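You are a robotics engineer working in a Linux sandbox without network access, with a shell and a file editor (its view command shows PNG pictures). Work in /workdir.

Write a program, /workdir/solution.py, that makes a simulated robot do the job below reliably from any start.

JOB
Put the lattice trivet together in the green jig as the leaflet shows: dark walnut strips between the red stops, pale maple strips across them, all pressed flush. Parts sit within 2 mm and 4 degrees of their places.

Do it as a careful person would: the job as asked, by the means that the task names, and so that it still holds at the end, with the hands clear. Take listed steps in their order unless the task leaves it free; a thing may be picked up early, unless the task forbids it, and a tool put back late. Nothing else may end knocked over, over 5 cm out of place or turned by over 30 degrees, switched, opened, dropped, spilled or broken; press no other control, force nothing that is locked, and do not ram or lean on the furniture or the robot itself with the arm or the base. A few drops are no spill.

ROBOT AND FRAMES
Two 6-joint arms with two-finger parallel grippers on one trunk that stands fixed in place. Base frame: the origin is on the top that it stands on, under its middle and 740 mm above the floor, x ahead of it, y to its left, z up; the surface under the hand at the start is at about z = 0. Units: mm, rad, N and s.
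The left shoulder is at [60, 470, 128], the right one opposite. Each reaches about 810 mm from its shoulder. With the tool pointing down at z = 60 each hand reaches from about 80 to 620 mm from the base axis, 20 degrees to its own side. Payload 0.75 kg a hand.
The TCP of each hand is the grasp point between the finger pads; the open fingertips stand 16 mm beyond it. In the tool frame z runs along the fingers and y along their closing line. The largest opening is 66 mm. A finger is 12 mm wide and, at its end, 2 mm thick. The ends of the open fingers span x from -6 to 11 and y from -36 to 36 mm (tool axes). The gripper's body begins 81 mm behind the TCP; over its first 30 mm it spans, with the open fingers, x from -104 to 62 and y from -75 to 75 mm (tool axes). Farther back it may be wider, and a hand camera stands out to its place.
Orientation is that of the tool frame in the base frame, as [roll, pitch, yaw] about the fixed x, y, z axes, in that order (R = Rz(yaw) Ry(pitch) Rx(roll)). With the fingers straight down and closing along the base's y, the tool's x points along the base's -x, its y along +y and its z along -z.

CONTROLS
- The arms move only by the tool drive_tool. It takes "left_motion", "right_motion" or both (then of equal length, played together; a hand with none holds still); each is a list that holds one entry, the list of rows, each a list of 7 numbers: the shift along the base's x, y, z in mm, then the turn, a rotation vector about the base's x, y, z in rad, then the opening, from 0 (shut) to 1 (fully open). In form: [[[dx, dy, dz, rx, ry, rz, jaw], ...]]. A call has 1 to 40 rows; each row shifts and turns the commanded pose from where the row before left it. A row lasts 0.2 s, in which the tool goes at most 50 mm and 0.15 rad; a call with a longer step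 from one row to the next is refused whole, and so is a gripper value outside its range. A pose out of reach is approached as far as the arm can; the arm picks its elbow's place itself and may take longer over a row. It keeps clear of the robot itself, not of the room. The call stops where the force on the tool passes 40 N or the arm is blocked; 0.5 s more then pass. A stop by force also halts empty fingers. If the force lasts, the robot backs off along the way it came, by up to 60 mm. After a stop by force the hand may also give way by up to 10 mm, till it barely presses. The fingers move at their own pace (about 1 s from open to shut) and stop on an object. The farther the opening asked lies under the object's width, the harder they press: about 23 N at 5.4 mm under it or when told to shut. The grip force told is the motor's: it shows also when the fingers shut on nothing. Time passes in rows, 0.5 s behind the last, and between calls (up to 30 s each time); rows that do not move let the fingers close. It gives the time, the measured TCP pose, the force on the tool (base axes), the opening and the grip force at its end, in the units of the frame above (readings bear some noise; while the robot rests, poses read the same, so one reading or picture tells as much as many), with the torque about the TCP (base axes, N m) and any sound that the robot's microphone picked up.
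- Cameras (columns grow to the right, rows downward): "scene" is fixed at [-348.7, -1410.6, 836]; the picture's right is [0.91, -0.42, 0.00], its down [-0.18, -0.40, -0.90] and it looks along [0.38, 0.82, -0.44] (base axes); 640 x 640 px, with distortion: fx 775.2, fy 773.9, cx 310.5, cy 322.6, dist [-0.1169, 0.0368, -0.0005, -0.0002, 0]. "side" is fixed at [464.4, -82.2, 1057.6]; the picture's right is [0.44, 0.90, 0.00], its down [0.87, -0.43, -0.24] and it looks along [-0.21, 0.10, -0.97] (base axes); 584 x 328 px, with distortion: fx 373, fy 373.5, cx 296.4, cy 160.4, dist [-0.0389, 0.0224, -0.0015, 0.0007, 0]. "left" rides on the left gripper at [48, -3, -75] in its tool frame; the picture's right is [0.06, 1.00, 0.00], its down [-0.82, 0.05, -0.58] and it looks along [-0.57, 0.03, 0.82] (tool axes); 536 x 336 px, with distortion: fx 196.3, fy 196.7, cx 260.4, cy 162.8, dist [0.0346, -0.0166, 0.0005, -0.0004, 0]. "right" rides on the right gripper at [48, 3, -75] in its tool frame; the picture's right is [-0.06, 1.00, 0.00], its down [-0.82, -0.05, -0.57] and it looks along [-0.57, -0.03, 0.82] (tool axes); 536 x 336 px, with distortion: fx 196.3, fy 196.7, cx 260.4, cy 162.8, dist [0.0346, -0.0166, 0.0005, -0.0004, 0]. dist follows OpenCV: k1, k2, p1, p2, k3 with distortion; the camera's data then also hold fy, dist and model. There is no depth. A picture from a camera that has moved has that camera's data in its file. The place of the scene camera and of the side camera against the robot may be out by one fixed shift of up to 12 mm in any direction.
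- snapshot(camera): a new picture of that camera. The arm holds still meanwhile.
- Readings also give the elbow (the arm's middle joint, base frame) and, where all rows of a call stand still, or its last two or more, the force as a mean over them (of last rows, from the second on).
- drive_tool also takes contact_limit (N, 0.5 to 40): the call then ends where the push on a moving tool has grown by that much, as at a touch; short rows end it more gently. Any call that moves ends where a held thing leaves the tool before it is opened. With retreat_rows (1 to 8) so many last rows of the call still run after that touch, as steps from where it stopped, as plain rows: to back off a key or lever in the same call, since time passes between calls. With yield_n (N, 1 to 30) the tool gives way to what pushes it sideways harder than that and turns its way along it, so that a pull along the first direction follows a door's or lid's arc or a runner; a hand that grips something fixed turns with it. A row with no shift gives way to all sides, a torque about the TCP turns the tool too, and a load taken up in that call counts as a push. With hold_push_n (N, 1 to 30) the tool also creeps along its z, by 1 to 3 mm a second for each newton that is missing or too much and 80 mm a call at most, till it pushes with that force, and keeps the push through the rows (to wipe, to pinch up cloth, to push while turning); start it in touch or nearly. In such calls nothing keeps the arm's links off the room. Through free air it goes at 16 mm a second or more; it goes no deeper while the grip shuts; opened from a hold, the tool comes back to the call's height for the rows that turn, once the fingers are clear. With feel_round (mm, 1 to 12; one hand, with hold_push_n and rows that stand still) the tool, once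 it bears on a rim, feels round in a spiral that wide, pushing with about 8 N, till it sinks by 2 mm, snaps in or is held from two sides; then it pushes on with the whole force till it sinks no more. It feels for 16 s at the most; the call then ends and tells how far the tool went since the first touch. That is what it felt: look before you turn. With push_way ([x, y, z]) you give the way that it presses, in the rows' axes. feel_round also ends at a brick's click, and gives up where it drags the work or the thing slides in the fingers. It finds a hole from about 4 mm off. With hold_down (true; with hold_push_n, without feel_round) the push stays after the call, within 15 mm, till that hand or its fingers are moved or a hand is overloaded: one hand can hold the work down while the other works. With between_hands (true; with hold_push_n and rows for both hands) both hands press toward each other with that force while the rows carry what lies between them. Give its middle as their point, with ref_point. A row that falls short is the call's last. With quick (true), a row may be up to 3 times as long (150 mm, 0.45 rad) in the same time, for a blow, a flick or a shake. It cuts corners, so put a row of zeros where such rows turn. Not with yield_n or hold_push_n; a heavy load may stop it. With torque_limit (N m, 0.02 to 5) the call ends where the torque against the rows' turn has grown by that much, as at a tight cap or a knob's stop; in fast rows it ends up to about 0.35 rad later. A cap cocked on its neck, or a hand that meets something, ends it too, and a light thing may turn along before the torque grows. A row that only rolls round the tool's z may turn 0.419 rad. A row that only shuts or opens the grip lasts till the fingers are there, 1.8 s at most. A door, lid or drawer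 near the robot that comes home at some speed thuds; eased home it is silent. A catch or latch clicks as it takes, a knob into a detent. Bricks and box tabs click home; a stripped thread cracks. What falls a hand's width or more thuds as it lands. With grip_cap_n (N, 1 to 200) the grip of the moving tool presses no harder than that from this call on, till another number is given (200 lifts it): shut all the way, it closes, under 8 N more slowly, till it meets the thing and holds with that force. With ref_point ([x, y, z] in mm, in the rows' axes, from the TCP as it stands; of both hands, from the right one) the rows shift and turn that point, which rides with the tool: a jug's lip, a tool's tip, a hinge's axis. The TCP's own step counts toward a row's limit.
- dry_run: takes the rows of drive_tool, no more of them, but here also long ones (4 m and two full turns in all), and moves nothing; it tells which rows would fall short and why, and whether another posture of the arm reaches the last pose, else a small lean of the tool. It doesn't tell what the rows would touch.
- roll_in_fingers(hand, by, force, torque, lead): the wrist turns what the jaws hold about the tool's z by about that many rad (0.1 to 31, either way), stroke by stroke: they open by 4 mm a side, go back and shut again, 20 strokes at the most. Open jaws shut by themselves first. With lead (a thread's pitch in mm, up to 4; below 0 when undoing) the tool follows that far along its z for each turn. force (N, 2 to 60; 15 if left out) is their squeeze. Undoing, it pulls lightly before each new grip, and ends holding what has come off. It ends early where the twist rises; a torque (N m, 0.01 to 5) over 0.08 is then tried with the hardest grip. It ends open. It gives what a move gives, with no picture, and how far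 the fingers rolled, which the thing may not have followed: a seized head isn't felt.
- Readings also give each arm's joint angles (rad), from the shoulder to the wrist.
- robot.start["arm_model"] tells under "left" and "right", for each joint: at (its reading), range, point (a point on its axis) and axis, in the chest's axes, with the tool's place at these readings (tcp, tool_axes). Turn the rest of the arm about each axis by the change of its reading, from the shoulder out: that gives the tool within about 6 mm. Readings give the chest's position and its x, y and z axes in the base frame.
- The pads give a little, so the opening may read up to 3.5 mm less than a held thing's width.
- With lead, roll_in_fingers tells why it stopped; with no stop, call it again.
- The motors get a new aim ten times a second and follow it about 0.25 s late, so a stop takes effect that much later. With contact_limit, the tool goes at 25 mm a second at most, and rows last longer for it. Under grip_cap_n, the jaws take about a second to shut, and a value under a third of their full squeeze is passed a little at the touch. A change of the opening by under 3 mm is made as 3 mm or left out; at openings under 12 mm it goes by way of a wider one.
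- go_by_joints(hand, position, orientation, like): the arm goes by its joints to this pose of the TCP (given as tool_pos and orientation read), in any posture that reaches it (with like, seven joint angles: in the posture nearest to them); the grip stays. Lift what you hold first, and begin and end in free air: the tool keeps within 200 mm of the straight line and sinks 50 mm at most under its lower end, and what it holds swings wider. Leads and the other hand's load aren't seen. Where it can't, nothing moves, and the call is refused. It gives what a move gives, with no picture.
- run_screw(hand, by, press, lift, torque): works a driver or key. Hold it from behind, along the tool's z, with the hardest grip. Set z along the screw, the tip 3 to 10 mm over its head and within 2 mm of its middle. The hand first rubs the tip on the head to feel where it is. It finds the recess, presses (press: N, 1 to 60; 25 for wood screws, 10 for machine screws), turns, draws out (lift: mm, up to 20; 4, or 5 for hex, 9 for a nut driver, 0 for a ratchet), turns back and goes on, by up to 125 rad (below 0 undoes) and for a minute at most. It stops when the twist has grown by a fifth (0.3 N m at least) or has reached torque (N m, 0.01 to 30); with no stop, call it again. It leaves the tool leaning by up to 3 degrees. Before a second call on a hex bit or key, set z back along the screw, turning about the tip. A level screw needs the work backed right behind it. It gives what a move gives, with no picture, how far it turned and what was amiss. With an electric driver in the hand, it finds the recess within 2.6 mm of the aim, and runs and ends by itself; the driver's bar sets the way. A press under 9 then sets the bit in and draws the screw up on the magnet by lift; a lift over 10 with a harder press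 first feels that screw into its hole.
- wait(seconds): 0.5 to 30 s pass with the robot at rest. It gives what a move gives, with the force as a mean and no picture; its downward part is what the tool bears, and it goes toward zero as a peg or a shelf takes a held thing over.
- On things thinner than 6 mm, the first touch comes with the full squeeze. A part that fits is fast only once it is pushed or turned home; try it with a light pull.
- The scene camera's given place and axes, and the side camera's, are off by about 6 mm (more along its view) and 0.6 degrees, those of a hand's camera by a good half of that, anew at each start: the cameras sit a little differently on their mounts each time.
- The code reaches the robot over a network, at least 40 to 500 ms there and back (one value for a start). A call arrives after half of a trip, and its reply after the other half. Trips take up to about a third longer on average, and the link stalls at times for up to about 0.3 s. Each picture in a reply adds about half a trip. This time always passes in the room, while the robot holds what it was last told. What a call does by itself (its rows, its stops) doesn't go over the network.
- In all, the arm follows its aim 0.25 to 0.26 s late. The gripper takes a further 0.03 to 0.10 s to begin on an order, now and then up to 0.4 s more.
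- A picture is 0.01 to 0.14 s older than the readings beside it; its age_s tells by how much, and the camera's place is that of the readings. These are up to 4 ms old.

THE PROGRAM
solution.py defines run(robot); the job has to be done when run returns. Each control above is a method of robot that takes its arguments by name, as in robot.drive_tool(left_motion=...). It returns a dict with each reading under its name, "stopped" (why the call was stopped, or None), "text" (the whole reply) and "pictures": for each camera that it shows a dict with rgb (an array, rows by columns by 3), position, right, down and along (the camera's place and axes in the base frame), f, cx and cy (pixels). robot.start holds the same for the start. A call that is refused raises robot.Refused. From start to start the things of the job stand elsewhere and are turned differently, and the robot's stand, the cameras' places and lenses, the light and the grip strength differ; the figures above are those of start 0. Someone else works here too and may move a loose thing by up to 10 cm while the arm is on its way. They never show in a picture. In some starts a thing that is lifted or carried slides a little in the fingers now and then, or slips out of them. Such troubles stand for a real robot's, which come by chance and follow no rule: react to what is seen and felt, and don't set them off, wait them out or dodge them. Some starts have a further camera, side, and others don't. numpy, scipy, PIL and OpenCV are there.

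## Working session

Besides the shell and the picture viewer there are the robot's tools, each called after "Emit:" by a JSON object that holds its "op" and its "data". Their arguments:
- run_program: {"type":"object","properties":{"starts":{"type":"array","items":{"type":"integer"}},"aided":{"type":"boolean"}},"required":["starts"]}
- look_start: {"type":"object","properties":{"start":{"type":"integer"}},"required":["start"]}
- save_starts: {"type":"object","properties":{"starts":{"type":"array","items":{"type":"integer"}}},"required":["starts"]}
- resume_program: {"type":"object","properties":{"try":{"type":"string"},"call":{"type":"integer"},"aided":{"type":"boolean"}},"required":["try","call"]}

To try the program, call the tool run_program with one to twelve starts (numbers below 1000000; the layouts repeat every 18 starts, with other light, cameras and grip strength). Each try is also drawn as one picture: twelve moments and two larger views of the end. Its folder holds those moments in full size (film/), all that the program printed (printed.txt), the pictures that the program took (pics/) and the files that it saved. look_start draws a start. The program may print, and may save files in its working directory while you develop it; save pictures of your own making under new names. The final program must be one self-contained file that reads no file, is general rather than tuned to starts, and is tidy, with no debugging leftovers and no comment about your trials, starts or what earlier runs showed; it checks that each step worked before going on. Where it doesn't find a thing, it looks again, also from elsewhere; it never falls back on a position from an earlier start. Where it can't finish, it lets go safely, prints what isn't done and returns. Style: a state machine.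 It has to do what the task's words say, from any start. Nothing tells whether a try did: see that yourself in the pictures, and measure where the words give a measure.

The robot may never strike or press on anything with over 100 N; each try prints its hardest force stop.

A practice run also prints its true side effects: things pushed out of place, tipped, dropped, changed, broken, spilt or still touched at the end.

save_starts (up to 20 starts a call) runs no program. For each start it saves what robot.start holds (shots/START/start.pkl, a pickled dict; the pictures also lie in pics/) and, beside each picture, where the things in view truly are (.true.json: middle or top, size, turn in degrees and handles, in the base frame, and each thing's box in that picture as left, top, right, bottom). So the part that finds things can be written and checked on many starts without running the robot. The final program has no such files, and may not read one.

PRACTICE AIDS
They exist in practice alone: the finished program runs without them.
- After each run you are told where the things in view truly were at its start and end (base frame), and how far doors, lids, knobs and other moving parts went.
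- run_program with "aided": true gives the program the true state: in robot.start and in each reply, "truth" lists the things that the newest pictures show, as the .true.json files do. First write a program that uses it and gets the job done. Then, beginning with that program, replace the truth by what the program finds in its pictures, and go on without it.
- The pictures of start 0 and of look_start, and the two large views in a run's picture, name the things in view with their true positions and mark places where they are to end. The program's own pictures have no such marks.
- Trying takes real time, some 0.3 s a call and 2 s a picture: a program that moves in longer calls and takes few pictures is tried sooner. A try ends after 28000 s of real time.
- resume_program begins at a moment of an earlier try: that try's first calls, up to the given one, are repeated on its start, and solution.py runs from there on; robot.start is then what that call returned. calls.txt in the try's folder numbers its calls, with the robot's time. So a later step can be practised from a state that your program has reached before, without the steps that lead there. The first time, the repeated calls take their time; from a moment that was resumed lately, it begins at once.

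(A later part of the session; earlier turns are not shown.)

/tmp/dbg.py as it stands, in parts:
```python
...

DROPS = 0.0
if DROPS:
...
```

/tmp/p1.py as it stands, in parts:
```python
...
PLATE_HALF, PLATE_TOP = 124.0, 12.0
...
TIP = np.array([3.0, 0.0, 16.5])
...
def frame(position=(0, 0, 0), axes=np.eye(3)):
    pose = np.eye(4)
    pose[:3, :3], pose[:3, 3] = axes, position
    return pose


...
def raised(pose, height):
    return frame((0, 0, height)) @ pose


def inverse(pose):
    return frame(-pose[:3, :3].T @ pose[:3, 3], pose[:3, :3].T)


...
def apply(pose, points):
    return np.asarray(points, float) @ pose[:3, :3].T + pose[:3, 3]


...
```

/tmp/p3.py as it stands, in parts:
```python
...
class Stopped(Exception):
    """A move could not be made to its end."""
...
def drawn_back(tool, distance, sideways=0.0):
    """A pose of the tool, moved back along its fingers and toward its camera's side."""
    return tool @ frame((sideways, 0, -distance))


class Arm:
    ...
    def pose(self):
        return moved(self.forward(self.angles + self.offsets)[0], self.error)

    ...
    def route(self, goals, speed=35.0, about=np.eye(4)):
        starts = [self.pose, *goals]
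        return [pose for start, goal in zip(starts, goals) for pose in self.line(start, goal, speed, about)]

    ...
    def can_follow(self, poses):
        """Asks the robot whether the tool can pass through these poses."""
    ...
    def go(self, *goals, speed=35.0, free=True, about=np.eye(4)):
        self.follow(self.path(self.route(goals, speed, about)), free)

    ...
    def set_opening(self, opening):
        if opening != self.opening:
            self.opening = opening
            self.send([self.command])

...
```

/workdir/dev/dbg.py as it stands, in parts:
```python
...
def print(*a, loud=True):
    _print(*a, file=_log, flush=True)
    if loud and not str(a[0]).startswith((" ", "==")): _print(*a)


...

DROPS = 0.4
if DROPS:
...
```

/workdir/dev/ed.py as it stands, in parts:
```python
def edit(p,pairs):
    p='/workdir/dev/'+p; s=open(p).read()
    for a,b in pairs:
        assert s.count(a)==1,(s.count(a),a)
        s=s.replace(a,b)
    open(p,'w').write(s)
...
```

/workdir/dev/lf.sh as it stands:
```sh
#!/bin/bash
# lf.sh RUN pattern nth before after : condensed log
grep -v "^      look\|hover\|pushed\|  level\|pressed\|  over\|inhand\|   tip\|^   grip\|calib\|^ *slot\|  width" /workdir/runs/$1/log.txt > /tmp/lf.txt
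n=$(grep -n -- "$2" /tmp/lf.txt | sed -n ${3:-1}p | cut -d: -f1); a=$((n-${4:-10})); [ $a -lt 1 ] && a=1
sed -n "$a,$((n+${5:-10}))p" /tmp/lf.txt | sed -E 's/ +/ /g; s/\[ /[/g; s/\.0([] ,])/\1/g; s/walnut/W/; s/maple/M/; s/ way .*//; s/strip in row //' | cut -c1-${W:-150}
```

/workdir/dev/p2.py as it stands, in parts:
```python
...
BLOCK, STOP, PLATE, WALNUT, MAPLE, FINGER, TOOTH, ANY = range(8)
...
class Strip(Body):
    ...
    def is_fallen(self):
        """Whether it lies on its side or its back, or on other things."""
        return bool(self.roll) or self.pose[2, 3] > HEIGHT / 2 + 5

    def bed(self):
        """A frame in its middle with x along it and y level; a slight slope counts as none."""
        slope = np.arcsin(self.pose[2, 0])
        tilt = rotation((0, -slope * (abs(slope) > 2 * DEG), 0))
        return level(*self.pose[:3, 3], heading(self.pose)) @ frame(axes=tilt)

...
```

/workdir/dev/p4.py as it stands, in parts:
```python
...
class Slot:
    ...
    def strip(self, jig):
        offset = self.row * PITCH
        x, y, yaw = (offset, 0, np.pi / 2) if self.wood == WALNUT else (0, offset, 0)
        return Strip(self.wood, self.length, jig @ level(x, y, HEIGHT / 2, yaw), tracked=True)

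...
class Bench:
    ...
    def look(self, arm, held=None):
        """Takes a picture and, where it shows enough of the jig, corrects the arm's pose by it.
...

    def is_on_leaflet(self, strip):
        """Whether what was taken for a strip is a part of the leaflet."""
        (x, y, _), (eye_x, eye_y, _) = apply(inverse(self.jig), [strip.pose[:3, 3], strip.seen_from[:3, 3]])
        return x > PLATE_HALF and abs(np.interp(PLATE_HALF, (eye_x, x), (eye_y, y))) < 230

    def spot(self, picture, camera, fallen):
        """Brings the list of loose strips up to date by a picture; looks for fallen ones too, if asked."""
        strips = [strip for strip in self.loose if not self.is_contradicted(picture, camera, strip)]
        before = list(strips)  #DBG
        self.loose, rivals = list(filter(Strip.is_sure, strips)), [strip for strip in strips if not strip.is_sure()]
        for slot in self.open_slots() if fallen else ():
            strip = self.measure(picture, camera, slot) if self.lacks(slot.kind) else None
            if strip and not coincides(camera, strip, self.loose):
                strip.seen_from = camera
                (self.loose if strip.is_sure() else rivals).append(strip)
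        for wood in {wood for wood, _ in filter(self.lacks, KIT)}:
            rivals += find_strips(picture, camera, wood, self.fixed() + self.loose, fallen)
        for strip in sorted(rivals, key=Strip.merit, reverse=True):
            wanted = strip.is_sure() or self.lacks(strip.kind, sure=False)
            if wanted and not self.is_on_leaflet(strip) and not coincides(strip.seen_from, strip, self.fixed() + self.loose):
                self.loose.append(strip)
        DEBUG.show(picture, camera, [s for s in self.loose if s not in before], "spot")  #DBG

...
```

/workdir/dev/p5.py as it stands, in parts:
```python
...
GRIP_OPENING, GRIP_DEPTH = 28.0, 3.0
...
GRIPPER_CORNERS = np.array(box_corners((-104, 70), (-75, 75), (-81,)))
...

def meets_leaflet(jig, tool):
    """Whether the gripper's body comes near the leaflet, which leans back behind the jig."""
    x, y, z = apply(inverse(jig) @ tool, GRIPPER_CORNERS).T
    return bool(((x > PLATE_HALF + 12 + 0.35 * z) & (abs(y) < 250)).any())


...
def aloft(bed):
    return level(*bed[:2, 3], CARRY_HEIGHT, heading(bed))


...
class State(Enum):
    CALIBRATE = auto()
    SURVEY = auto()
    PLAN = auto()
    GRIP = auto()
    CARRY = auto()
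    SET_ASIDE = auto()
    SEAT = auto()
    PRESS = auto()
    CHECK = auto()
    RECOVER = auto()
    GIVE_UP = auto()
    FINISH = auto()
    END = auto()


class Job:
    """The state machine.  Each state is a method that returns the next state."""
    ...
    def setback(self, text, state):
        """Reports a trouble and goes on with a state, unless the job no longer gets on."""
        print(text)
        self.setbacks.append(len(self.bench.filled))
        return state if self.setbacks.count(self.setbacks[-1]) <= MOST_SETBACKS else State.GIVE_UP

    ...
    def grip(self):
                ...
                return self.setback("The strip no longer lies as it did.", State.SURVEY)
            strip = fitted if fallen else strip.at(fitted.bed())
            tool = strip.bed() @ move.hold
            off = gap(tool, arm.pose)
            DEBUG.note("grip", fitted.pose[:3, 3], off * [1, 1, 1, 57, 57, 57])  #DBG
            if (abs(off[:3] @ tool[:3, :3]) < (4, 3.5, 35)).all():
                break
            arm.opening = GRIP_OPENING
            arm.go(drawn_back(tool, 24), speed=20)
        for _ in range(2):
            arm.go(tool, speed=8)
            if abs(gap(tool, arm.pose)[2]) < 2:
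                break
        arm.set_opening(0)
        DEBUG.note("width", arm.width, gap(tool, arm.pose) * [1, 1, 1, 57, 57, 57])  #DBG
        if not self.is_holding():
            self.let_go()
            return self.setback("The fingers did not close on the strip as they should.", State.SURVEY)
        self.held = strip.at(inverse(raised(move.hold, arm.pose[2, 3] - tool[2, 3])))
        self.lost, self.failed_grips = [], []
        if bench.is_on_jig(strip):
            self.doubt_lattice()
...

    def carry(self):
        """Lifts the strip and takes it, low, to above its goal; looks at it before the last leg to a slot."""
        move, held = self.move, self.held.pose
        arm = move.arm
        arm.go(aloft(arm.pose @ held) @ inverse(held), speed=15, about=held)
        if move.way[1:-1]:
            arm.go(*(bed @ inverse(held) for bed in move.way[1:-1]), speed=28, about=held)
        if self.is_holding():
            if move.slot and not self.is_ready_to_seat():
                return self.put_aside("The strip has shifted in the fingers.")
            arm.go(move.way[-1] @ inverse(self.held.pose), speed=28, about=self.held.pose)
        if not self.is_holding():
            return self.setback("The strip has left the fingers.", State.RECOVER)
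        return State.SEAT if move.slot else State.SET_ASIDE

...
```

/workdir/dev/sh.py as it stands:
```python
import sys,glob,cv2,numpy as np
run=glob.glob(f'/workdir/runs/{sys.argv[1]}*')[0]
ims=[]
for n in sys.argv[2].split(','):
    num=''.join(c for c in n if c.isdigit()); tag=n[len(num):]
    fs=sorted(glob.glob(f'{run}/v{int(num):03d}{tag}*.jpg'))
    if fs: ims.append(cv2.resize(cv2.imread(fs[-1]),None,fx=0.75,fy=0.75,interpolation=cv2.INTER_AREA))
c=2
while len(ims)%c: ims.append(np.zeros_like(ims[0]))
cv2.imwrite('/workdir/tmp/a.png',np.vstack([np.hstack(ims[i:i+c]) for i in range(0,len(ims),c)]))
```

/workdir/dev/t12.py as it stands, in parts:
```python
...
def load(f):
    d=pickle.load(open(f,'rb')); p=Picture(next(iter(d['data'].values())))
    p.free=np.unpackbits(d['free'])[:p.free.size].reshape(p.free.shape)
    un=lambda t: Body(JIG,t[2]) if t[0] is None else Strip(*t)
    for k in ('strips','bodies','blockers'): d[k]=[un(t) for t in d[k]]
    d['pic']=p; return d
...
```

```bash
cd /workdir; ls runs/024_start35 | grep -v "^d[0-9]\|^v[0-9]"; grep -n "calib" runs/024_start35/log.txt | tail -1; grep -n "spot" runs/024_start35/log.txt | grep -- "-6[0-9][0-9]\|-5[0-9][0-9]" | cut -c1-170 | head
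```

```text
calls.txt
film
film.png
log.txt
pics
printed.txt
solution.py
9:   calib right 4 [-3.1 -0.7  1.2  2.8  1.   3.2] [280.5 -27.   12. ] -1.4
255:       spot walnut 124.0 [ 325.  -615.    15.9] -0.7 sup 0.89 126 roll 2 like 0.76 [1, 1] truth 208.0 [210.0, 137.0, 24.0] -87.0 tilt 126 [9.0, 38.0]
683:       spot walnut 124.0 [ 317.8 -615.7   18.4] -1.1 sup 0.9 126 roll 2 like 0.85 [1, 1] truth 208.0 [229.0, -20.0, 21.0] -90.0 tilt 0 [12.0, 30.0]
710:       spot walnut 208.0 [ 506.1 -616.4    7.5] 1.7 sup 0.94 190 roll 2 like 0.77 [1, 1] truth 208.0 [229.0, -20.0, 21.0] -90.0 tilt 0 [12.0, 30.0]
895:       spot walnut 124.0 [ 552.5 -626.7   18.3] -1.8 sup 0.97 138 roll 2 like 0.74 [1, 1] truth 208.0 [271.0, -20.0, 21.0] -90.0 tilt 0 [12.0, 30.0]
899:       spot walnut 124.0 [ 551.6 -627.5   31.1] -1.8 sup 0.9 126 roll -2 like 0.67 [1, 1] truth 208.0 [271.0, -20.0, 21.0] -90.0 tilt 0 [12.0, 30.0]
1040:       spot walnut 124.0 [ 327.3 -616.4   10.5] -0.9 sup 0.89 126 roll 2 like 0.74 [1, 1] truth 208.0 [271.0, -20.0, 21.0] -90.0 tilt 0 [12.0, 30.0]
```

View /workdir/start0/pics/000_scene.png

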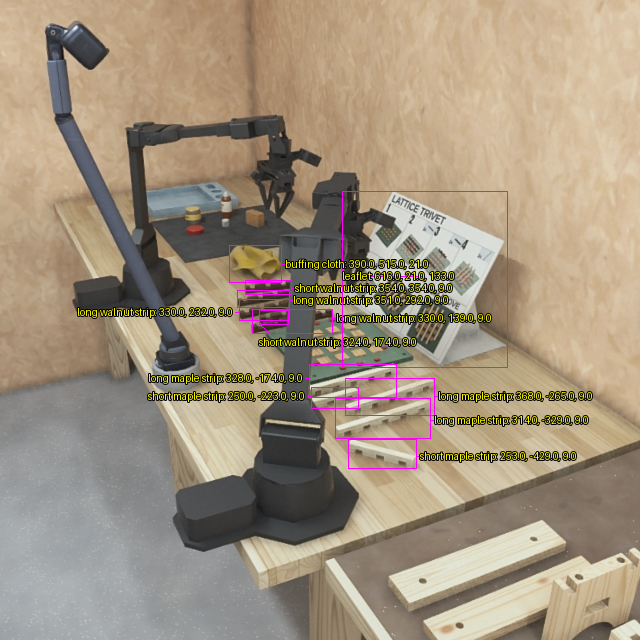

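```bash
cd /workdir; cat runs/024_start35/printed.txt | cut -c1-160 | head -50; dev/lf.sh 024_start35 "SURVEY: " 1 14 6
```

```text
CARRY: test drop
A fallen strip has been tipped over.
CARRY: test drop
The strip no longer lies as it did.
The strip no longer lies as it did.
The strip no longer lies as it did.
The strip no longer lies as it did.
CARRY: test drop
The strip no longer lies as it did.
The strip no longer lies as it did.
SURVEY: stopped in row 22 (right hand): the force on the tool passed its limit at 45 N (the readings are from after the stop); the commanded pose is now the mea
The fingers did not close on the strip as they should.
A fallen strip has been tipped over.
SET_ASIDE: stopped in row 5 (left hand): the force on the tool passed its limit at 52 N (the readings are from after the stop); the commanded pose is now the me
The strip is put aside.
A fallen strip has been tipped over.
No strip for the next slot is in sight and in reach.
CARRY: test drop
The strip no longer lies as it did.
CARRY: test drop
GRIP: something is in the way
GRIP: something is in the way
GRIP: something is in the way
GRIP: something is in the way
GRIP: something is in the way
GRIP: something is in the way
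GRIP: something is in the way
GRIP: something is in the way
GRIP: something is in the way
GRIP: something is in the way
GRIP: something is in the way
Not done: the long maple strip in row +1.
Not done: the short maple strip in row -2.
Not done: the short maple strip in row +2.
 held W 208 [280. -26.8 20.7] -91.5 sup 0.66 146 roll 0 like 0 [0, 1] truth 208 [271, -20, 21] -90 tilt 0 [12, 30]
 down 3 [-0.2 -0.3 -0.1 -0.2 -0.7 -0.4] F [0.1 0.8 9.7]
== PRESS t=2397 pic=218
== CHECK t=2410.3 pic=219
 check long W +0 [0. 0.4 -0.7 0. 0.3 -1.5]
== PLAN t=2412.8 pic=220
 dry: right hand would fall short: row 25, 26, 27, 28, 29, 30, 31, 32, 33, 34 (row 25: the arm would meet the robot's body; short by 22 mm and 0.297 r
 move right 19 None [506.1 -616.4 7.5] 1.7 [76.1 -202. 11.3] 88.6 [24. 0. 15.5] roll 2
== GRIP t=2419.7 pic=220
 grip W 208 [504.2 -622.5 3.5] -4.3 sup 0.35 142 roll 2 like 0.41 [0, 1] truth 208 [271, -20, 21] -90 tilt 0 [12, 30]
The strip no longer lies as it did.
== SURVEY t=2423.9 pic=221
 spot W 124 [552.5 -626.7 18.3] -1.8 sup 0.97 138 roll 2 like 0.74 [1, 1] truth 208 [271, -20, 21] -90 tilt 0 [12, 30]
 spot W 124 [551.6 -627.5 31.1] -1.8 sup 0.9 126 roll -2 like 0.67 [1, 1] truth 208 [271, -20, 21] -90 tilt 0 [12, 30]
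SURVEY: stopped in row 22 (right hand): the force on the tool passed its limit at 45 N (the readings are from after the stop); the commanded pose is n
== RECOVER t=2477.1 pic=223
 RECOVER right 66 [505. -590.1 206.8] [4.4 -1.1 6. ]
== PLAN t=2480.4 pic=223
== CHECK t=2480.4 pic=223
 check long W -1 [-0.6 -0.8 -2.7 -0.6 -0.1 -0.9]
 check long W +0 [-0.1 -0.2 -1. -0.1 -0.1 -0.5]
```

```bash
cd /workdir; awk '{print}' runs/024_start35/calls.txt | grep -n " 24[5-8][0-9]\.[0-9]" | cut -c1-260 | head -12; ls runs/024_start35/pics | grep -i "22[1-4]\|^2[0-9][0-9]_" | head -0; ls runs/024_start35/v22*
```

```text
815:815 2450.2 s snapshot
816:816 2471.9 s dry_run
817:817 2477.1 s drive_tool
818:818 2478.7 s drive_tool
819:819 2479.0 s dry_run
820:820 2480.4 s drive_tool
821:821 2481.5 s go_by_joints
822:822 2481.8 s dry_run
823:823 2487.4 s drive_tool
824:824 2487.7 s snapshot
825:825 2488.5 s dry_run
runs/024_start35/v220slot3+0.jpg
runs/024_start35/v221grip.jpg
runs/024_start35/v222slot3+1.jpg
runs/024_start35/v222spot.jpg
runs/024_start35/v223slot3+1.jpg
runs/024_start35/v223spot.jpg
runs/024_start35/v224slot3+0.jpg
runs/024_start35/v224slot3-1.jpg
runs/024_start35/v225slot3-1.jpg
runs/024_start35/v226slot3-1.jpg
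runs/024_start35/v227slot3+1.jpg
runs/024_start35/v227spot.jpg
runs/024_start35/v228slot3+1.jpg
runs/024_start35/v228spot.jpg
runs/024_start35/v229slot3+1.jpg
runs/024_start35/v229spot.jpg
```

```bash
cd /workdir; cat > dev/t41.py <<'E'
import pickle,numpy as np,sys
np.set_printoptions(precision=2,suppress=True,linewidth=200)
for n in (222,223):
    d=pickle.load(open(f'/workdir/runs/024_start35/d{n}spot.pkl','rb')); print(d['tool'][:3])
E
python dev/t41.py; python dev/sh.py 024_start35 222spot,223spot
```

```text
[[  -0.98   -0.04   -0.17  464.22]
 [  -0.04    1.     -0.   -617.64]
 [   0.17    0.     -0.99  168.05]]
[[   0.03   -1.     -0.    513.08]
 [  -0.99   -0.02   -0.16 -590.15]
 [   0.16    0.01   -0.99  198.06]]
```

View /workdir/tmp/a.png

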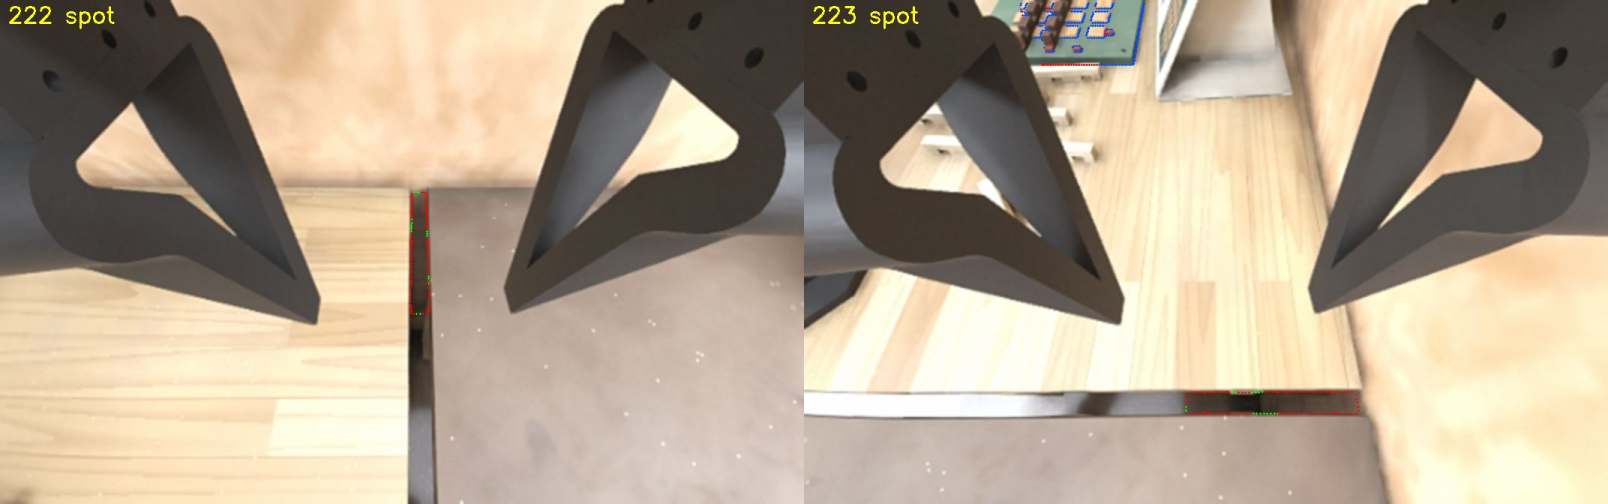

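```bash
cd /workdir; W=190 dev/lf.sh 024_start35 "SET_ASIDE: " 1 16 14
```

```text
A fallen strip has been tipped over.
== SURVEY t=2683.6 pic=239
 spot W 208 [161.7 154.3 5.6] -3.3 sup 0.95 226 roll 1 like 0.96 [1, 1] truth 208 [148, 158, 7] 178 tilt 90 [0, 14]
== PLAN t=2685.7 pic=240
== CHECK t=2685.7 pic=240
 check long W -1 [-0.1 0.1 -0.1 -0.1 -0. -0.6]
 check long W +0 [-0.2 0.1 -0.1 -0.2 -0.4 -0.4]
== PLAN t=2696.2 pic=241
 dry: left hand would fall short: row 21, 22, 23, 24, 25, 26, 27, 28, 29, 30, 31, 32, 33 (row 21: the arm would meet the robot's body; short by 4 mm and 0.087 rad; another posture of the arm
 dry: left hand would fall short: row 21, 22, 23, 24, 25, 26, 27, 28, 29, 30, 31, 32, 33 (row 21: the arm would meet the robot's body; short by 4 mm and 0.087 rad; another posture of the arm
 move left 9.5 None [161.7 154.3 5.6] -3.3 [287.6 257.9 11.3] -1.4 [-60. 0. 15.5] roll 1
== GRIP t=2696.2 pic=241
 grip W 208 [162.5 154.1 6.7] -3.5 sup 0.92 227 roll 1 like 0.97 [1, 1] truth 208 [148, 158, 7] 178 tilt 90 [0, 14]
 grip W 208 [162.1 156.3 6.9] -3.2 sup 0.91 221 roll 1 like 0.97 [1, 1] truth 208 [148, 158, 7] 178 tilt 90 [0, 14]
== CARRY t=2711 pic=243
== SET_ASIDE t=2716.2 pic=243
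SET_ASIDE: stopped in row 5 (left hand): the force on the tool passed its limit at 52 N (the readings are from after the stop); the commanded pose is now the measured one
== RECOVER t=2722.8 pic=243
 RECOVER left 16.8 [232.4 267.3 36.9] [0.2 -0.5 3.8]
 move left 8.1 None [293.9 253. 84.3] -1.1 [288.6 297.9 11.3] -1.4 [-60. 0. 15.5] roll 1
The strip is put aside.
== CARRY t=2725.5 pic=243
== SET_ASIDE t=2734.7 pic=243
A fallen strip has been tipped over.
== SURVEY t=2753.8 pic=243
 spot W 208 [283.1 297. 6.8] -5.7 sup 0.94 233 roll 0 like 0.85 [1, 1] truth 208 [266, 304, 9] 176 tilt 0 [0, 18]
 spot W 124 [200.7 385.2 32.9] 5.7 sup 0.84 147 roll 0 like 0.84 [1, 1] truth 124 [173, 393, 9] 8 tilt 0 [0, 18]
 spot W 124 [209.2 392. 27.8] 6.8 sup 0.85 126 roll 2 like 0.58 [1, 1] truth 124 [173, 393, 9] 8 tilt 0 [0, 18]
 spot W 124 [206.8 389.7 24.5] 6.2 sup 0.89 132 roll -2 like 0.65 [1, 1] truth 124 [173, 393, 9] 8 tilt 0 [0, 18]
 spot W 124 [327.3 -616.4 10.5] -0.9 sup 0.89 126 roll 2 like 0.74 [1, 1] truth 208 [271, -20, 21] -90 tilt 0 [12, 30]
 spot W 124 [210.3 386.2 27.3] 6.5 sup 0.88 123 roll -2 like 0.66 [1, 1] truth 124 [173, 393, 9] 8 tilt 0 [0, 18]
```

```bash
cd /workdir/dev; cat > /tmp/e.py <<'E'
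exec(open('/workdir/dev/ed.py').read())
s=open('/workdir/dev/p5.py').read().replace('meets_leaflet','meets_backdrop'); open('/workdir/dev/p5.py','w').write(s)
edit('p5.py',[
('''    """Whether the gripper's body comes near the leaflet, which leans back behind the jig."""
    x, y, z = apply(inverse(jig) @ tool, GRIPPER_CORNERS).T
    return bool(((x > PLATE_HALF + 12 + 0.35 * z) & (abs(y) < 250)).any())
''','''    """Whether the gripper's body comes near the leaflet, which leans back behind the jig, or the wall beyond."""
    x, y, z = apply(inverse(jig) @ tool, GRIPPER_CORNERS).T
    return bool((x > PLATE_HALF + np.where(abs(y) < 250, 12 + 0.35 * z, 135)).any())


def way_off_plate(jig, tool):
    """Where just one finger would come down on the plate's rim: the way from it along the tool's y; else 0."""
    tips = apply(inverse(jig) @ tool, [TIP + (0, side * (GRIP_OPENING / 2 + 2.5), 0) for side in (-1, 1)])
    first, second = (abs(tips[:, :2]).max(1) < PLATE_HALF) & (tips[:, 2] < -1)
    return int(first) - int(second)
'''),
('''    GRIP = auto()
''','''    GRIP = auto()
    SHOVE = auto()
'''),
('''            arm.go(drawn_back(tool, 24), speed=20)
        for _ in range(2):
''','''            arm.go(drawn_back(tool, 24), speed=20)
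        if way_off_plate(bench.jig, tool):
            self.move = replace(move, start=strip.bed())
            return State.SHOVE
        for _ in range(2):
'''),
('''    def carry(self):
''','''    def shove(self):
        """Frees a strip that lies close beside the plate: a finger slides off the rim and pushes it away."""
        arm, tool = self.move.arm, self.move.start @ self.move.hold
        way = way_off_plate(self.bench.jig, tool)
        tool = raised(tool, PLATE_TOP - 2.5 - apply(tool, TIP)[2])
        arm.go(tool, tool @ frame((0, 28 * way, 0)), speed=5, free=False)
        arm.go(raised(arm.pose, 30), speed=12)
        self.failed_grips = []
        return self.setback("A strip has been pushed clear of the plate.", State.SURVEY)

    def carry(self):
'''),
])
edit('p4.py',[
('''    def is_on_leaflet(self, strip):
        """Whether what was taken for a strip is a part of the leaflet."""
        (x, y, _), (eye_x, eye_y, _) = apply(inverse(self.jig), [strip.pose[:3, 3], strip.seen_from[:3, 3]])
        return x > PLATE_HALF and abs(np.interp(PLATE_HALF, (eye_x, x), (eye_y, y))) < 230
''','''    def is_mistaken(self, strip):
        """Whether a find is a part of the leaflet, or seems to have fallen where no strip is ever carried."""
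        (x, y, _), (eye_x, eye_y, _) = apply(inverse(self.jig), [strip.pose[:3, 3], strip.seen_from[:3, 3]])
        on_leaflet = x > PLATE_HALF and abs(np.interp(PLATE_HALF, (eye_x, x), (eye_y, y))) < 230
        return on_leaflet or strip.is_fallen() and np.hypot(x, y) > 530
'''),
('self.is_on_leaflet(strip)','self.is_mistaken(strip)'),
])
s=open('/workdir/dev/dbg.py').read().replace('DROPS = 0.4','DROPS = 0.0')
s+='''BESIDE = 0.5
if BESIDE:
    _carry2, _rng2 = Job.carry, np.random.default_rng(5)
    def carry(self):
        move, arm = self.move, self.move.arm
        if not move.slot or self.setbacks.count(len(self.bench.filled)) > 0 or _rng2.random() > BESIDE:
            return _carry2(self)
        d, z = [(126, 10), (133, 5), (128, 10)][int(_rng2.integers(3))]
        rel = inverse(self.bench.jig) @ move.goal
        rel[:3, 3] = (-d, 0, z) if move.strip.wood == WALNUT else (0, -d, z)
        place = self.bench.jig @ rel
        tools = [p @ inverse(self.held.pose) for p in [aloft(arm.pose @ self.held.pose), *move.way[1:], aloft(place), place]]
        if not arm.can_follow(arm.route(tools, 28, self.held.pose)): return _carry2(self)
        arm.go(*tools[:-1], speed=28, about=self.held.pose); self.bench.look(arm, self.held); arm.go(tools[-1], speed=8, free=False)
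        print(f"   TESTDROP beside {d}")
        arm.set_opening(50); arm.go(raised(arm.pose, 35)); arm.set_opening(0)
        raise Stopped("test drop")
    Job.carry = carry
'''
open('/workdir/dev/dbg.py','w').write(s)
E
python /tmp/e.py; sed -i 's/meets_leaflet/meets_backdrop/g' t23.py; ./build.sh; cat t23.py | head -40; OMP_NUM_THREADS=1 python t23.py 2>&1 | tail -20 | cut -c1-200
```

```text
1893 ../solution.py
__name__='x'; exec(open('/workdir/dev/t20.py').read())
for s in range(18):
    job,strips=world(s); b=job.bench; b.loose=strips; out=[]; t=time.time()
    job.use=lambda arm:setattr(job,'active',arm)
    for a in job.arms: a.can_follow=lambda p:True
    for k in range(16):
        st=job.plan()
        if st is not State.GRIP: break
        m=job.move; b.loose.remove(m.strip)
        y=apply(inverse(b.jig),m.way[-2][:3,3])[1]; lane=abs(abs(y)-136)<2 or abs(abs(y)-136-m.strip.length/2)<2
        out.append(f'{m.arm.hand[0]}{m.cost:.0f}'+('' if m.slot else '*')+('' if lane or not m.slot else 'D'))
        if m.slot: b.filled.append(m.slot)
        else: b.loose.append(m.strip.at(m.goal))
    print(s,st.name,len(strips),' '.join(out),round(time.time()-t,1))
0 FINISH 0 l1 l3 l4 l2 l11 r1 r2 r6 r1 r14* l2 4.6
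1 FINISH 0 l2 l2 l4 l2 l12 r1 r2 r6 r1 r12* l2 4.8
2 FINISH 0 l1 l2 l2 l1 l4 r1 r2 r5 r1 r9 3.0
3 FINISH 0 r7D l8 l9* r5 l10* r2D l12* r6 r1 r2 r5 r1 r4 6.3
4 FINISH 0 r2D l9* r4 l9* r5 r9 l9* r5 r1 r1 r2 r1 r3 5.1
5 FINISH 0 l1 l2 l3 l1 l8 r2 r7 r11* l3 r2 r12* l3 4.7
6 FINISH 0 l2 l3 l3 l2 l8 r1 r3 r5 r1 r3 3.1
7 FINISH 0 l1 l2 l3 l1 l8 r2 r7 r10* l5 r2 r11* l3 4.9
8 FINISH 0 l2 l2 l3 l1 l8 r2 r8 r10* l4 r1 r11* l3 5.4
9 FINISH 0 l2 l4 l5 l4 l12* r5 r1 r5 r6 r1 r5 3.1
10 FINISH 0 l4 l4 l6 l5 l10* r5 r1 r3 r5 r1 r2 3.8
11 FINISH 0 l2 l4 l4 l4 l12* r5 r1 r5 r5 r1 r5 4.4
12 FINISH 0 l2 l4 l4 l4 l12* r5 r1 r1 r4 r1 r5 3.5
13 FINISH 0 l1 l2 l3 l2 l9 r1 r1 r4 r1 r12* l2 4.2
14 FINISH 0 l2 l3 l5 l3 l11* r5 r1 r2 r4 r1 r9 3.2
15 FINISH 0 l2 l3 l3 l2 l8 r1 r4 r4 r1 r6 3.6
16 FINISH 0 r4D l10* r6D l10* r6 l8* r2D l10* r5 r1 r2 r2 r1 r4 6.3
17 FINISH 0 l1 l1 l2 l1 l11 r1 r1 r4 r1 r11 4.5
```

Emit:
{"op": "run_program", "data": {"starts": [35,38], "aided": true}}

```text
start 35: the program ran to its end; ended at 1288 s after 760 calls; force stops 0; side effects: none; picture: runs/025_start35/film.png
truly, at the start (base frame, mm): long walnut strip middle [290.0, 150.0, 9.0], turned -5.0 degrees; long walnut strip middle [261.0, 229.0, 9.0], turned -3.0 degrees; long walnut strip middle [241.0, 275.0, 9.0], turned -6.0 degrees; short walnut strip middle [250.0, 191.0, 9.0], turned -1.0 degrees; short walnut strip middle [173.0, 376.0, 9.0], turned 7.0 degrees; long maple strip middle [250.0, -184.0, 9.0], turned 5.0 degrees; long maple strip middle [223.0, -268.0, 9.0], turned -1.0 degrees; long maple strip middle [268.0, -326.0, 9.0], turned -4.0 degrees; short maple strip middle [224.0, -226.0, 9.0], turned -1.0 degrees; short maple strip middle [295.0, -433.0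, 9.0], turned 125.0 degrees; leaflet middle [520.0, -13.0, 133.0], turned -86.0 degrees; buffing cloth middle [290.0, 515.0, 21.0], its own corners [[301.0, 512.0, 1.0], [313.0, 589.0, 1.0], [216.0, 529.0, 1.0], [255.0, 395.0, 10.0]], 19% lying open
truly, at the end (base frame, mm): long walnut strip middle [313.0, -20.0, 21.0], turned -90.0 degrees; long walnut strip middle [271.0, -20.0, 21.0], turned -90.0 degrees; long walnut strip middle [229.0, -20.0, 21.0], turned -90.0 degrees; short walnut strip middle [187.0, -20.0, 21.0], turned -90.0 degrees; short walnut strip middle [355.0, -20.0, 21.0], turned -90.0 degrees; long maple strip middle [270.0, 22.0, 21.0], turned 0.0 degrees; long maple strip middle [270.0, -62.0, 21.0], turned 0.0 degrees; long maple strip middle [270.0, -20.0, 21.0], turned 0.0 degrees; short maple strip middle [271.0, 64.0, 21.0], turned 180.0 degrees; short maple strip middle [271.0, -104.0, 21.0], turned 180.0 degrees; buffing cloth middle [289.0, 515.0, 19.0], its own corners [[301.0, 512.0, 1.0], [313.0, 589.0, 1.0], [216.0, 529.0, 1.0], [239.0, 404.0, 4.0]], 19% lying open; tread board middle [146.0, -736.0, 9.0], turned 0.0 degrees
The strip no longer lies as it did.
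CARRY: stopped in row 7 (left hand): the held thing left the tool; the commanded pose is now the measured one
CARRY: stopped in row 15 (left hand): the held thing left the tool; the commanded pose is now the measured one
A fallen strip has been tipped over.
CARRY: test drop
CARRY: stopped in row 6 (right hand): the held thing left the tool; the commanded pose is now the measured one
A strip has been pushed clear of the plate.
SET_ASIDE: the arm fell short of its aim
CARRY: test drop
A strip has been pushed clear of the plate.
A fallen strip has been tipped over.
CARRY: stopped in row 25 (left hand): the held thing left the tool; the commanded pose is now the measured one
A fallen strip has been tipped over.
All ten strips lie flush in their places.

start 38: the program ran to its end; ended at 1189 s after 696 calls; force stops 0; side effects: none; picture: runs/025_start38/film.png
truly, at the start (base frame, mm): long walnut strip middle [188.0, 138.0, 9.0], turned 10.0 degrees; long walnut strip middle [276.0, 240.0, 9.0], turned -5.0 degrees; long walnut strip middle [226.0, 282.0, 9.0], turned -1.0 degrees; short walnut strip middle [212.0, 198.0, 9.0], turned 1.0 degrees; short walnut strip middle [304.0, 324.0, 9.0], turned 11.0 degrees; long maple strip middle [143.0, -183.0, 9.0], turned -10.0 degrees; long maple strip middle [267.0, -279.0, 9.0], turned 0.0 degrees; long maple strip middle [208.0, -340.0, 9.0], turned 0.0 degrees; short maple strip middle [175.0, -237.0, 9.0], turned -6.0 degrees; short maple strip middle [340.0, -470.0, 9.0], turned -120.0 degrees; leaflet middle [517.0, 42.0, 133.0], turned -86.0 degrees; buffing cloth middle [290.0, 515.0, 21.0], its own corners [[301.0, 512.0, 1.0], [313.0, 589.0, 1.0], [217.0, 529.0, 1.0], [255.0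, 395.0, 10.0]], 19% lying open
truly, at the end (base frame, mm): long walnut strip middle [313.0, -20.0, 21.0], turned -90.0 degrees; long walnut strip middle [271.0, -20.0, 21.0], turned -90.0 degrees; long walnut strip middle [229.0, -20.0, 21.0], turned -90.0 degrees; short walnut strip middle [355.0, -20.0, 21.0], turned -90.0 degrees; short walnut strip middle [187.0, -20.0, 21.0], turned -90.0 degrees; long maple strip middle [271.0, -62.0, 21.0], turned 0.0 degrees; long maple strip middle [271.0, 22.0, 21.0], turned 0.0 degrees; long maple strip middle [271.0, -20.0, 21.0], turned -180.0 degrees; short maple strip middle [270.0, 65.0, 21.0], turned 180.0 degrees; short maple strip middle [271.0, -104.0, 21.0], turned 180.0 degrees; buffing cloth middle [290.0, 515.0, 21.0], its own corners [[301.0, 512.0, 1.0], [313.0, 589.0, 1.0], [217.0, 529.0, 1.0], [255.0, 395.0, 10.0]], 19% lying open; tread board middle [146.0, -736.0, 9.0], turned -1.0 degrees
CARRY: test drop
The strip no longer lies as it did.
A fallen strip has been tipped over.
CARRY: test drop
CARRY: test drop
A fallen strip has been tipped over.
CARRY: test drop
A strip has been pushed clear of the plate.
A fallen strip has been tipped over.
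All ten strips lie flush in their places.
```

```bash
cd /workdir; W=170 dev/lf.sh 025_start35 "SET_ASIDE: " 1 12 12; grep "move.*None" runs/025_start35/log.txt | sed -E 's/ +/ /g' | cut -c1-130
```

```text
 grip M 208 [277.9 -161.1 6.3] -1.5 sup 1 198 roll 1 like 0.99 [1, 1] truth 208 [271, -154, 7] 0 tilt 90 [0, 14]
 grip M 208 [277.4 -161.3 6.6] -1.6 sup 1 198 roll 1 like 0.99 [1, 1] truth 208 [271, -154, 7] 0 tilt 90 [0, 14]
== SHOVE t=814.8 pic=108
== SURVEY t=821.4 pic=108
 spot M 208 [278. -175.4 5. ] 6.8 sup 1 197 roll 1 like 1 [1, 1] truth 208 [272, -169, 7] 8 tilt 90 [0, 14]
== PLAN t=824.3 pic=109
 move right 9.2 None [278. -175.4 5. ] 6.8 [156.3 -189.1 11.3] -1.4 [-60. 0. 15.5] roll 1
== GRIP t=824.3 pic=109
 grip M 208 [278.1 -175.8 6.1] 6.6 sup 1 198 roll 1 like 0.99 [1, 1] truth 208 [272, -169, 7] 8 tilt 90 [0, 14]
 grip M 208 [277.4 -175.8 6.1] 6.4 sup 1 198 roll 1 like 1 [1, 1] truth 208 [272, -169, 7] 8 tilt 90 [0, 14]
== CARRY t=843.6 pic=111
== SET_ASIDE t=848.5 pic=111
SET_ASIDE: the arm fell short of its aim
== RECOVER t=861.9 pic=111
 RECOVER right 27.4 [98.5 -136.7 32.4] [0.5 -7.7 1.6]
== PLAN t=865.6 pic=111
== CHECK t=865.6 pic=111
 check long M -1 [0.2 -0. 1. 0.2 -0.1 -0.1]
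 check long M +0 [-0. -0. -0.1 -0. 0.2 -0.2]
== PLAN t=870.2 pic=112
== SURVEY t=870.2 pic=112
 spot M 208 [157. -183.2 8.1] -2.8 sup 1 176 roll 0 like 0.96 [1, 1] truth 208 [151, -179, 9] -1 tilt 0 [0, 18]
== PLAN t=873.8 pic=113
 move right 2.4 long M +1 [157. -183.2 8.1] -2.8 [281.4 14.9 21. ] -1.4 [-60. 0. 13.5] roll 0
== GRIP t=873.8 pic=113
 move left 10.0 None [250.6 320.7 8.3] 37.2 [288.4 297.8 11.3] -1.4 [-18. 0. 15.5] roll 1 way [[-38.0, 347.0], [0.0, 325.0]]
 move right 27.2 None [ 277. -160.8 5.7] -1.5 [ 156.3 -189.1 11.3] -1.4 [-60. 0. 15.5] roll 1 way [[0.0, -134.0], [-120.0, -165.0]
 move right 9.2 None [ 278. -175.4 5. ] 6.8 [ 156.3 -189.1 11.3] -1.4 [-60. 0. 15.5] roll 1 way [[1.0, -148.0], [-120.0, -165.0]]
 move right 22.3 None [ 281.2 -165.3 6.8] 1.0 [ 117.4 -143.1 11.3] 88.6 [-18. 0. 15.5] roll 1 way [[4.0, -138.0], [4.0, -198.0], [
 move right 13.2 None [ 283.9 -184.4 6.4] 15.6 [ 117.4 -143.1 11.3] 88.6 [-18. 0. 15.5] roll 1 way [[7.0, -157.0], [7.0, -198.0], 
 move left 7.6 None [136.2 178.7 7.2] -83.0 [166.3 215.8 11.3] -91.4 [-18. 0. 15.5] roll -1 way [[-149.0, 202.0], [-120.0, 240.0]]
```

View /workdir/runs/025_start35/film.png

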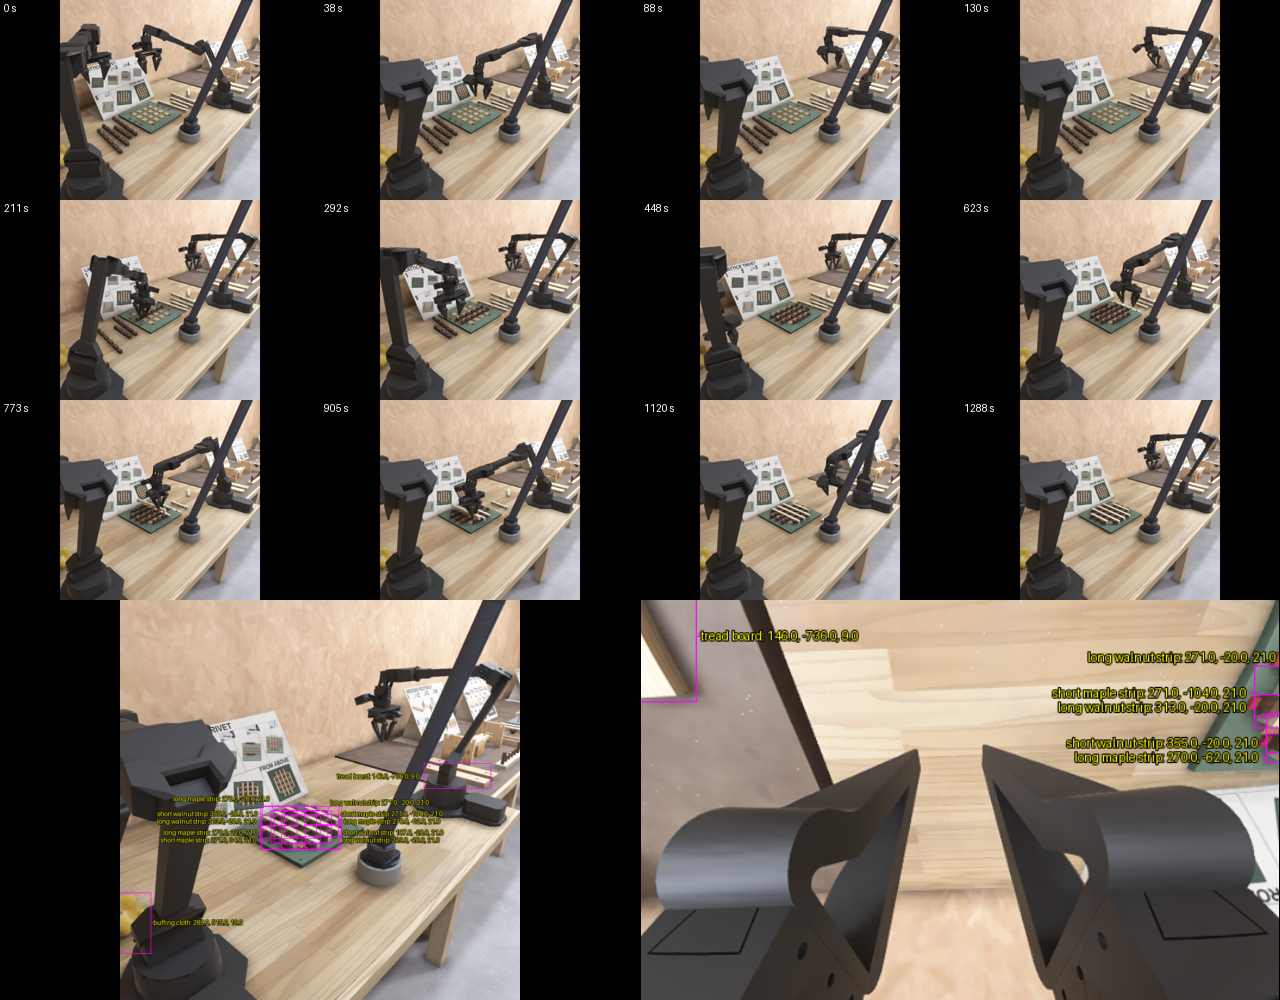

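```bash
cd /workdir; cut -c1-110 runs/024_start28/printed.txt | uniq -c; W=150 dev/lf.sh 024_start28 "does not go in" 1 34 14
```

```text
      1 The strip no longer lies as it did.
      1 CARRY: stopped in row 7 (left hand): the held thing left the tool; the commanded pose is now the measured one
      1 The strip no longer lies as it did.
      3 CARRY: test drop
      1 CARRY: stopped in row 7 (right hand): the held thing left the tool; the commanded pose is now the measured one
      1 CARRY: test drop
      1 CARRY: stopped in row 7 (right hand): the held thing left the tool; the commanded pose is now the measured one
      1 The long maple strip in row -1 does not go in.
      1 The strip has shifted in the fingers.
      1 The strip no longer lies as it did.
      1 A fallen strip has been tipped over.
      1 All ten strips lie flush in their places.
 check short W -2 None
 check long W +0 [-0.3 -0.3 -3.2 -0.4 -0.3 1.5]
 check short W -2 [-0.2 0.3 -0.8 -0.2 0.8 -0.1]
 check long W +0 [-0.1 -0.3 0.7 -0.1 0.2 -1.1]
== PLAN t=1823.5 pic=194
== SURVEY t=1823.5 pic=194
 spot M 208 [310.4 -421.4 5.1] -2.8 sup 1 176 roll 0 like 0.96 [1, 1] truth 208 [311, -422, 9] -3 tilt 0 [0, 18]
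== PLAN t=1829.4 pic=195
 move right 3.4 long M -1 [310.4 -421.4 5.1] -2.8 [268.6 -163.5 21. ] 0.3 [-60. 0. 13.5] roll 0
== GRIP t=1829.4 pic=195
 grip M 208 [306.5 -421.8 11.5] -2.9 sup 1 149 roll 0 like 0.97 [0, 1] truth 208 [311, -422, 9] -3 tilt 0 [0, 18]
 grip M 208 [309.5 -424.4 7.1] -2.9 sup 1 176 roll 0 like 0.87 [1, 1] truth 208 [311, -422, 9] -3 tilt 0 [0, 18]
== CARRY t=1854 pic=197
 held M 208 [271.8 -258.2 67.5] -0.2 sup 0.98 178 roll 0 like 0 [1, 1] truth 208 [273, -257, 70] 0 tilt 0 [60, 79]
== SEAT t=1862.9 pic=198
 held M 208 [273.6 -164.7 49.6] 0.2 sup 0.98 178 roll 0 like 0 [1, 1] truth 208 [276, -163, 51] 0 tilt 0 [42, 60]
 held M 208 [266.5 -163.5 20.4] 0.5 sup 1 85 roll 0 like 0 [0, 1] truth 208 [270, -162, 21] 0 tilt 0 [12, 30]
 down 4 [-2.1 -0.3 -1.1 -2.1 0.3 -0.1] F [2.2 3.2 15.4]
 held M 208 [276.3 -163. 49.4] -0.1 sup 0.96 179 roll 0 like 0 [1, 1] truth 208 [279, -162, 50] 0 tilt 1 [41, 60]
 held M 208 [266.7 -163.4 20.9] 0.5 sup 1 92 roll 0 like 0 [0, 1] truth 208 [270, -162, 21] 0 tilt 0 [12, 30]
 down 4 [-1.9 -0.2 0. -1.9 0.4 -0.1] F [2.6 6.5 12.7]
 held M 208 [275.8 -164.2 49.4] 0.3 sup 0.99 177 roll 0 like 0 [1, 1] truth 208 [278, -163, 50] 0 tilt 0 [41, 60]
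 held M 208 [266.5 -163.3 20.4] 0.6 sup 1 89 roll 0 like 0 [0, 1] truth 208 [270, -162, 21] 0 tilt 0 [12, 30]
 down 4 [-2.1 -0.4 -0.9 -2.1 0.7 -0.3] F [0.1 0.9 24.5]
 held M 208 [275. -163.3 49. ] -0.2 sup 0.92 180 roll 0 like 0 [1, 1] truth 208 [277, -162, 50] 0 tilt 1 [40, 60]
 held M 208 [266.3 -163.3 20.6] 0.5 sup 1 91 roll 0 like 0 [0, 1] truth 208 [270, -162, 21] 0 tilt 0 [12, 30]
 down 4 [-2.3 -0.3 -0.9 -2.3 0.6 0.1] F [-1.1 -1. 20.8]
 held M 208 [276.3 -162.8 49.5] 0.1 sup 0.98 180 roll 0 like 0 [1, 1] truth 208 [279, -161, 50] 0 tilt 0 [41, 60]
 held M 208 [266.2 -163.4 20.6] 0.5 sup 1 89 roll 0 like 0 [0, 1] truth 208 [270, -162, 21] 0 tilt 0 [12, 30]
 down 4 [-2.4 -0.3 -0.8 -2.4 0.5 -0. ] F [1. 3.1 14.8]
 held M 208 [275.7 -163.7 49. ] 0.1 sup 0.98 180 roll 0 like 0 [1, 1] truth 208 [278, -162, 50] 0 tilt 0 [41, 60]
 held M 208 [266.1 -163.3 20.5] 0.6 sup 1 86 roll 0 like 0 [0, 1] truth 208 [271, -162, 21] 0 tilt 0 [12, 30]
 down 4 [-2.5 -0.4 -1.2 -2.5 0.7 0.1] F [3.2 5.8 14.4]
 move right 13.2 None [266.9 -162.3 46.5] 0.6 [207.6 43.2 9. ] 0.3 [-61. 0.2 14.2] roll 0
The long M -1 does not go in.
== CARRY t=1978.2 pic=210
== SET_ASIDE t=1985.3 pic=210
== PLAN t=1994.6 pic=210
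== CHECK t=1994.6 pic=210
 check long W -1 None
 check short W -2 None
 check long W +1 [-0.1 -0.1 -0.4 -0.1 0.3 -0.2]
 check long W +0 None
 check short W +2 [0.1 0.3 -0.3 0.1 0.5 -0.5]
 check long W -1 [0.1 0.3 -1.3 0.1 -0.2 -0.5]
 check short W -2 None
 check long W +0 [-0.1 -0.1 -5.1 -0.2 -0.1 1.3]
 check short W -2 [-0. -0.1 -0.3 -0. -0. -0.6]
 check long W +0 [-0.2 0.4 -2. -0.2 0.1 -0.6]
```

```bash
cd /workdir; cut -c1-110 runs/024_start32/printed.txt | uniq -c
```

```text
      1 CARRY: test drop
      1 No strip for the next slot is in sight and in reach.
      1 A fallen strip has been tipped over.
      1 The strip no longer lies as it did.
      3 CARRY: test drop
      2 The long maple strip in row +0 is not in its place.
      2 The strip no longer lies as it did.
      2 The fingers did not close on the strip as they should.
      1 CARRY: stopped in row 6 (right hand): the held thing left the tool; the commanded pose is now the measured one
      1 The long maple strip in row -1 is not in its place.
      2 A fallen strip has been tipped over.
      1 All ten strips lie flush in their places.
```

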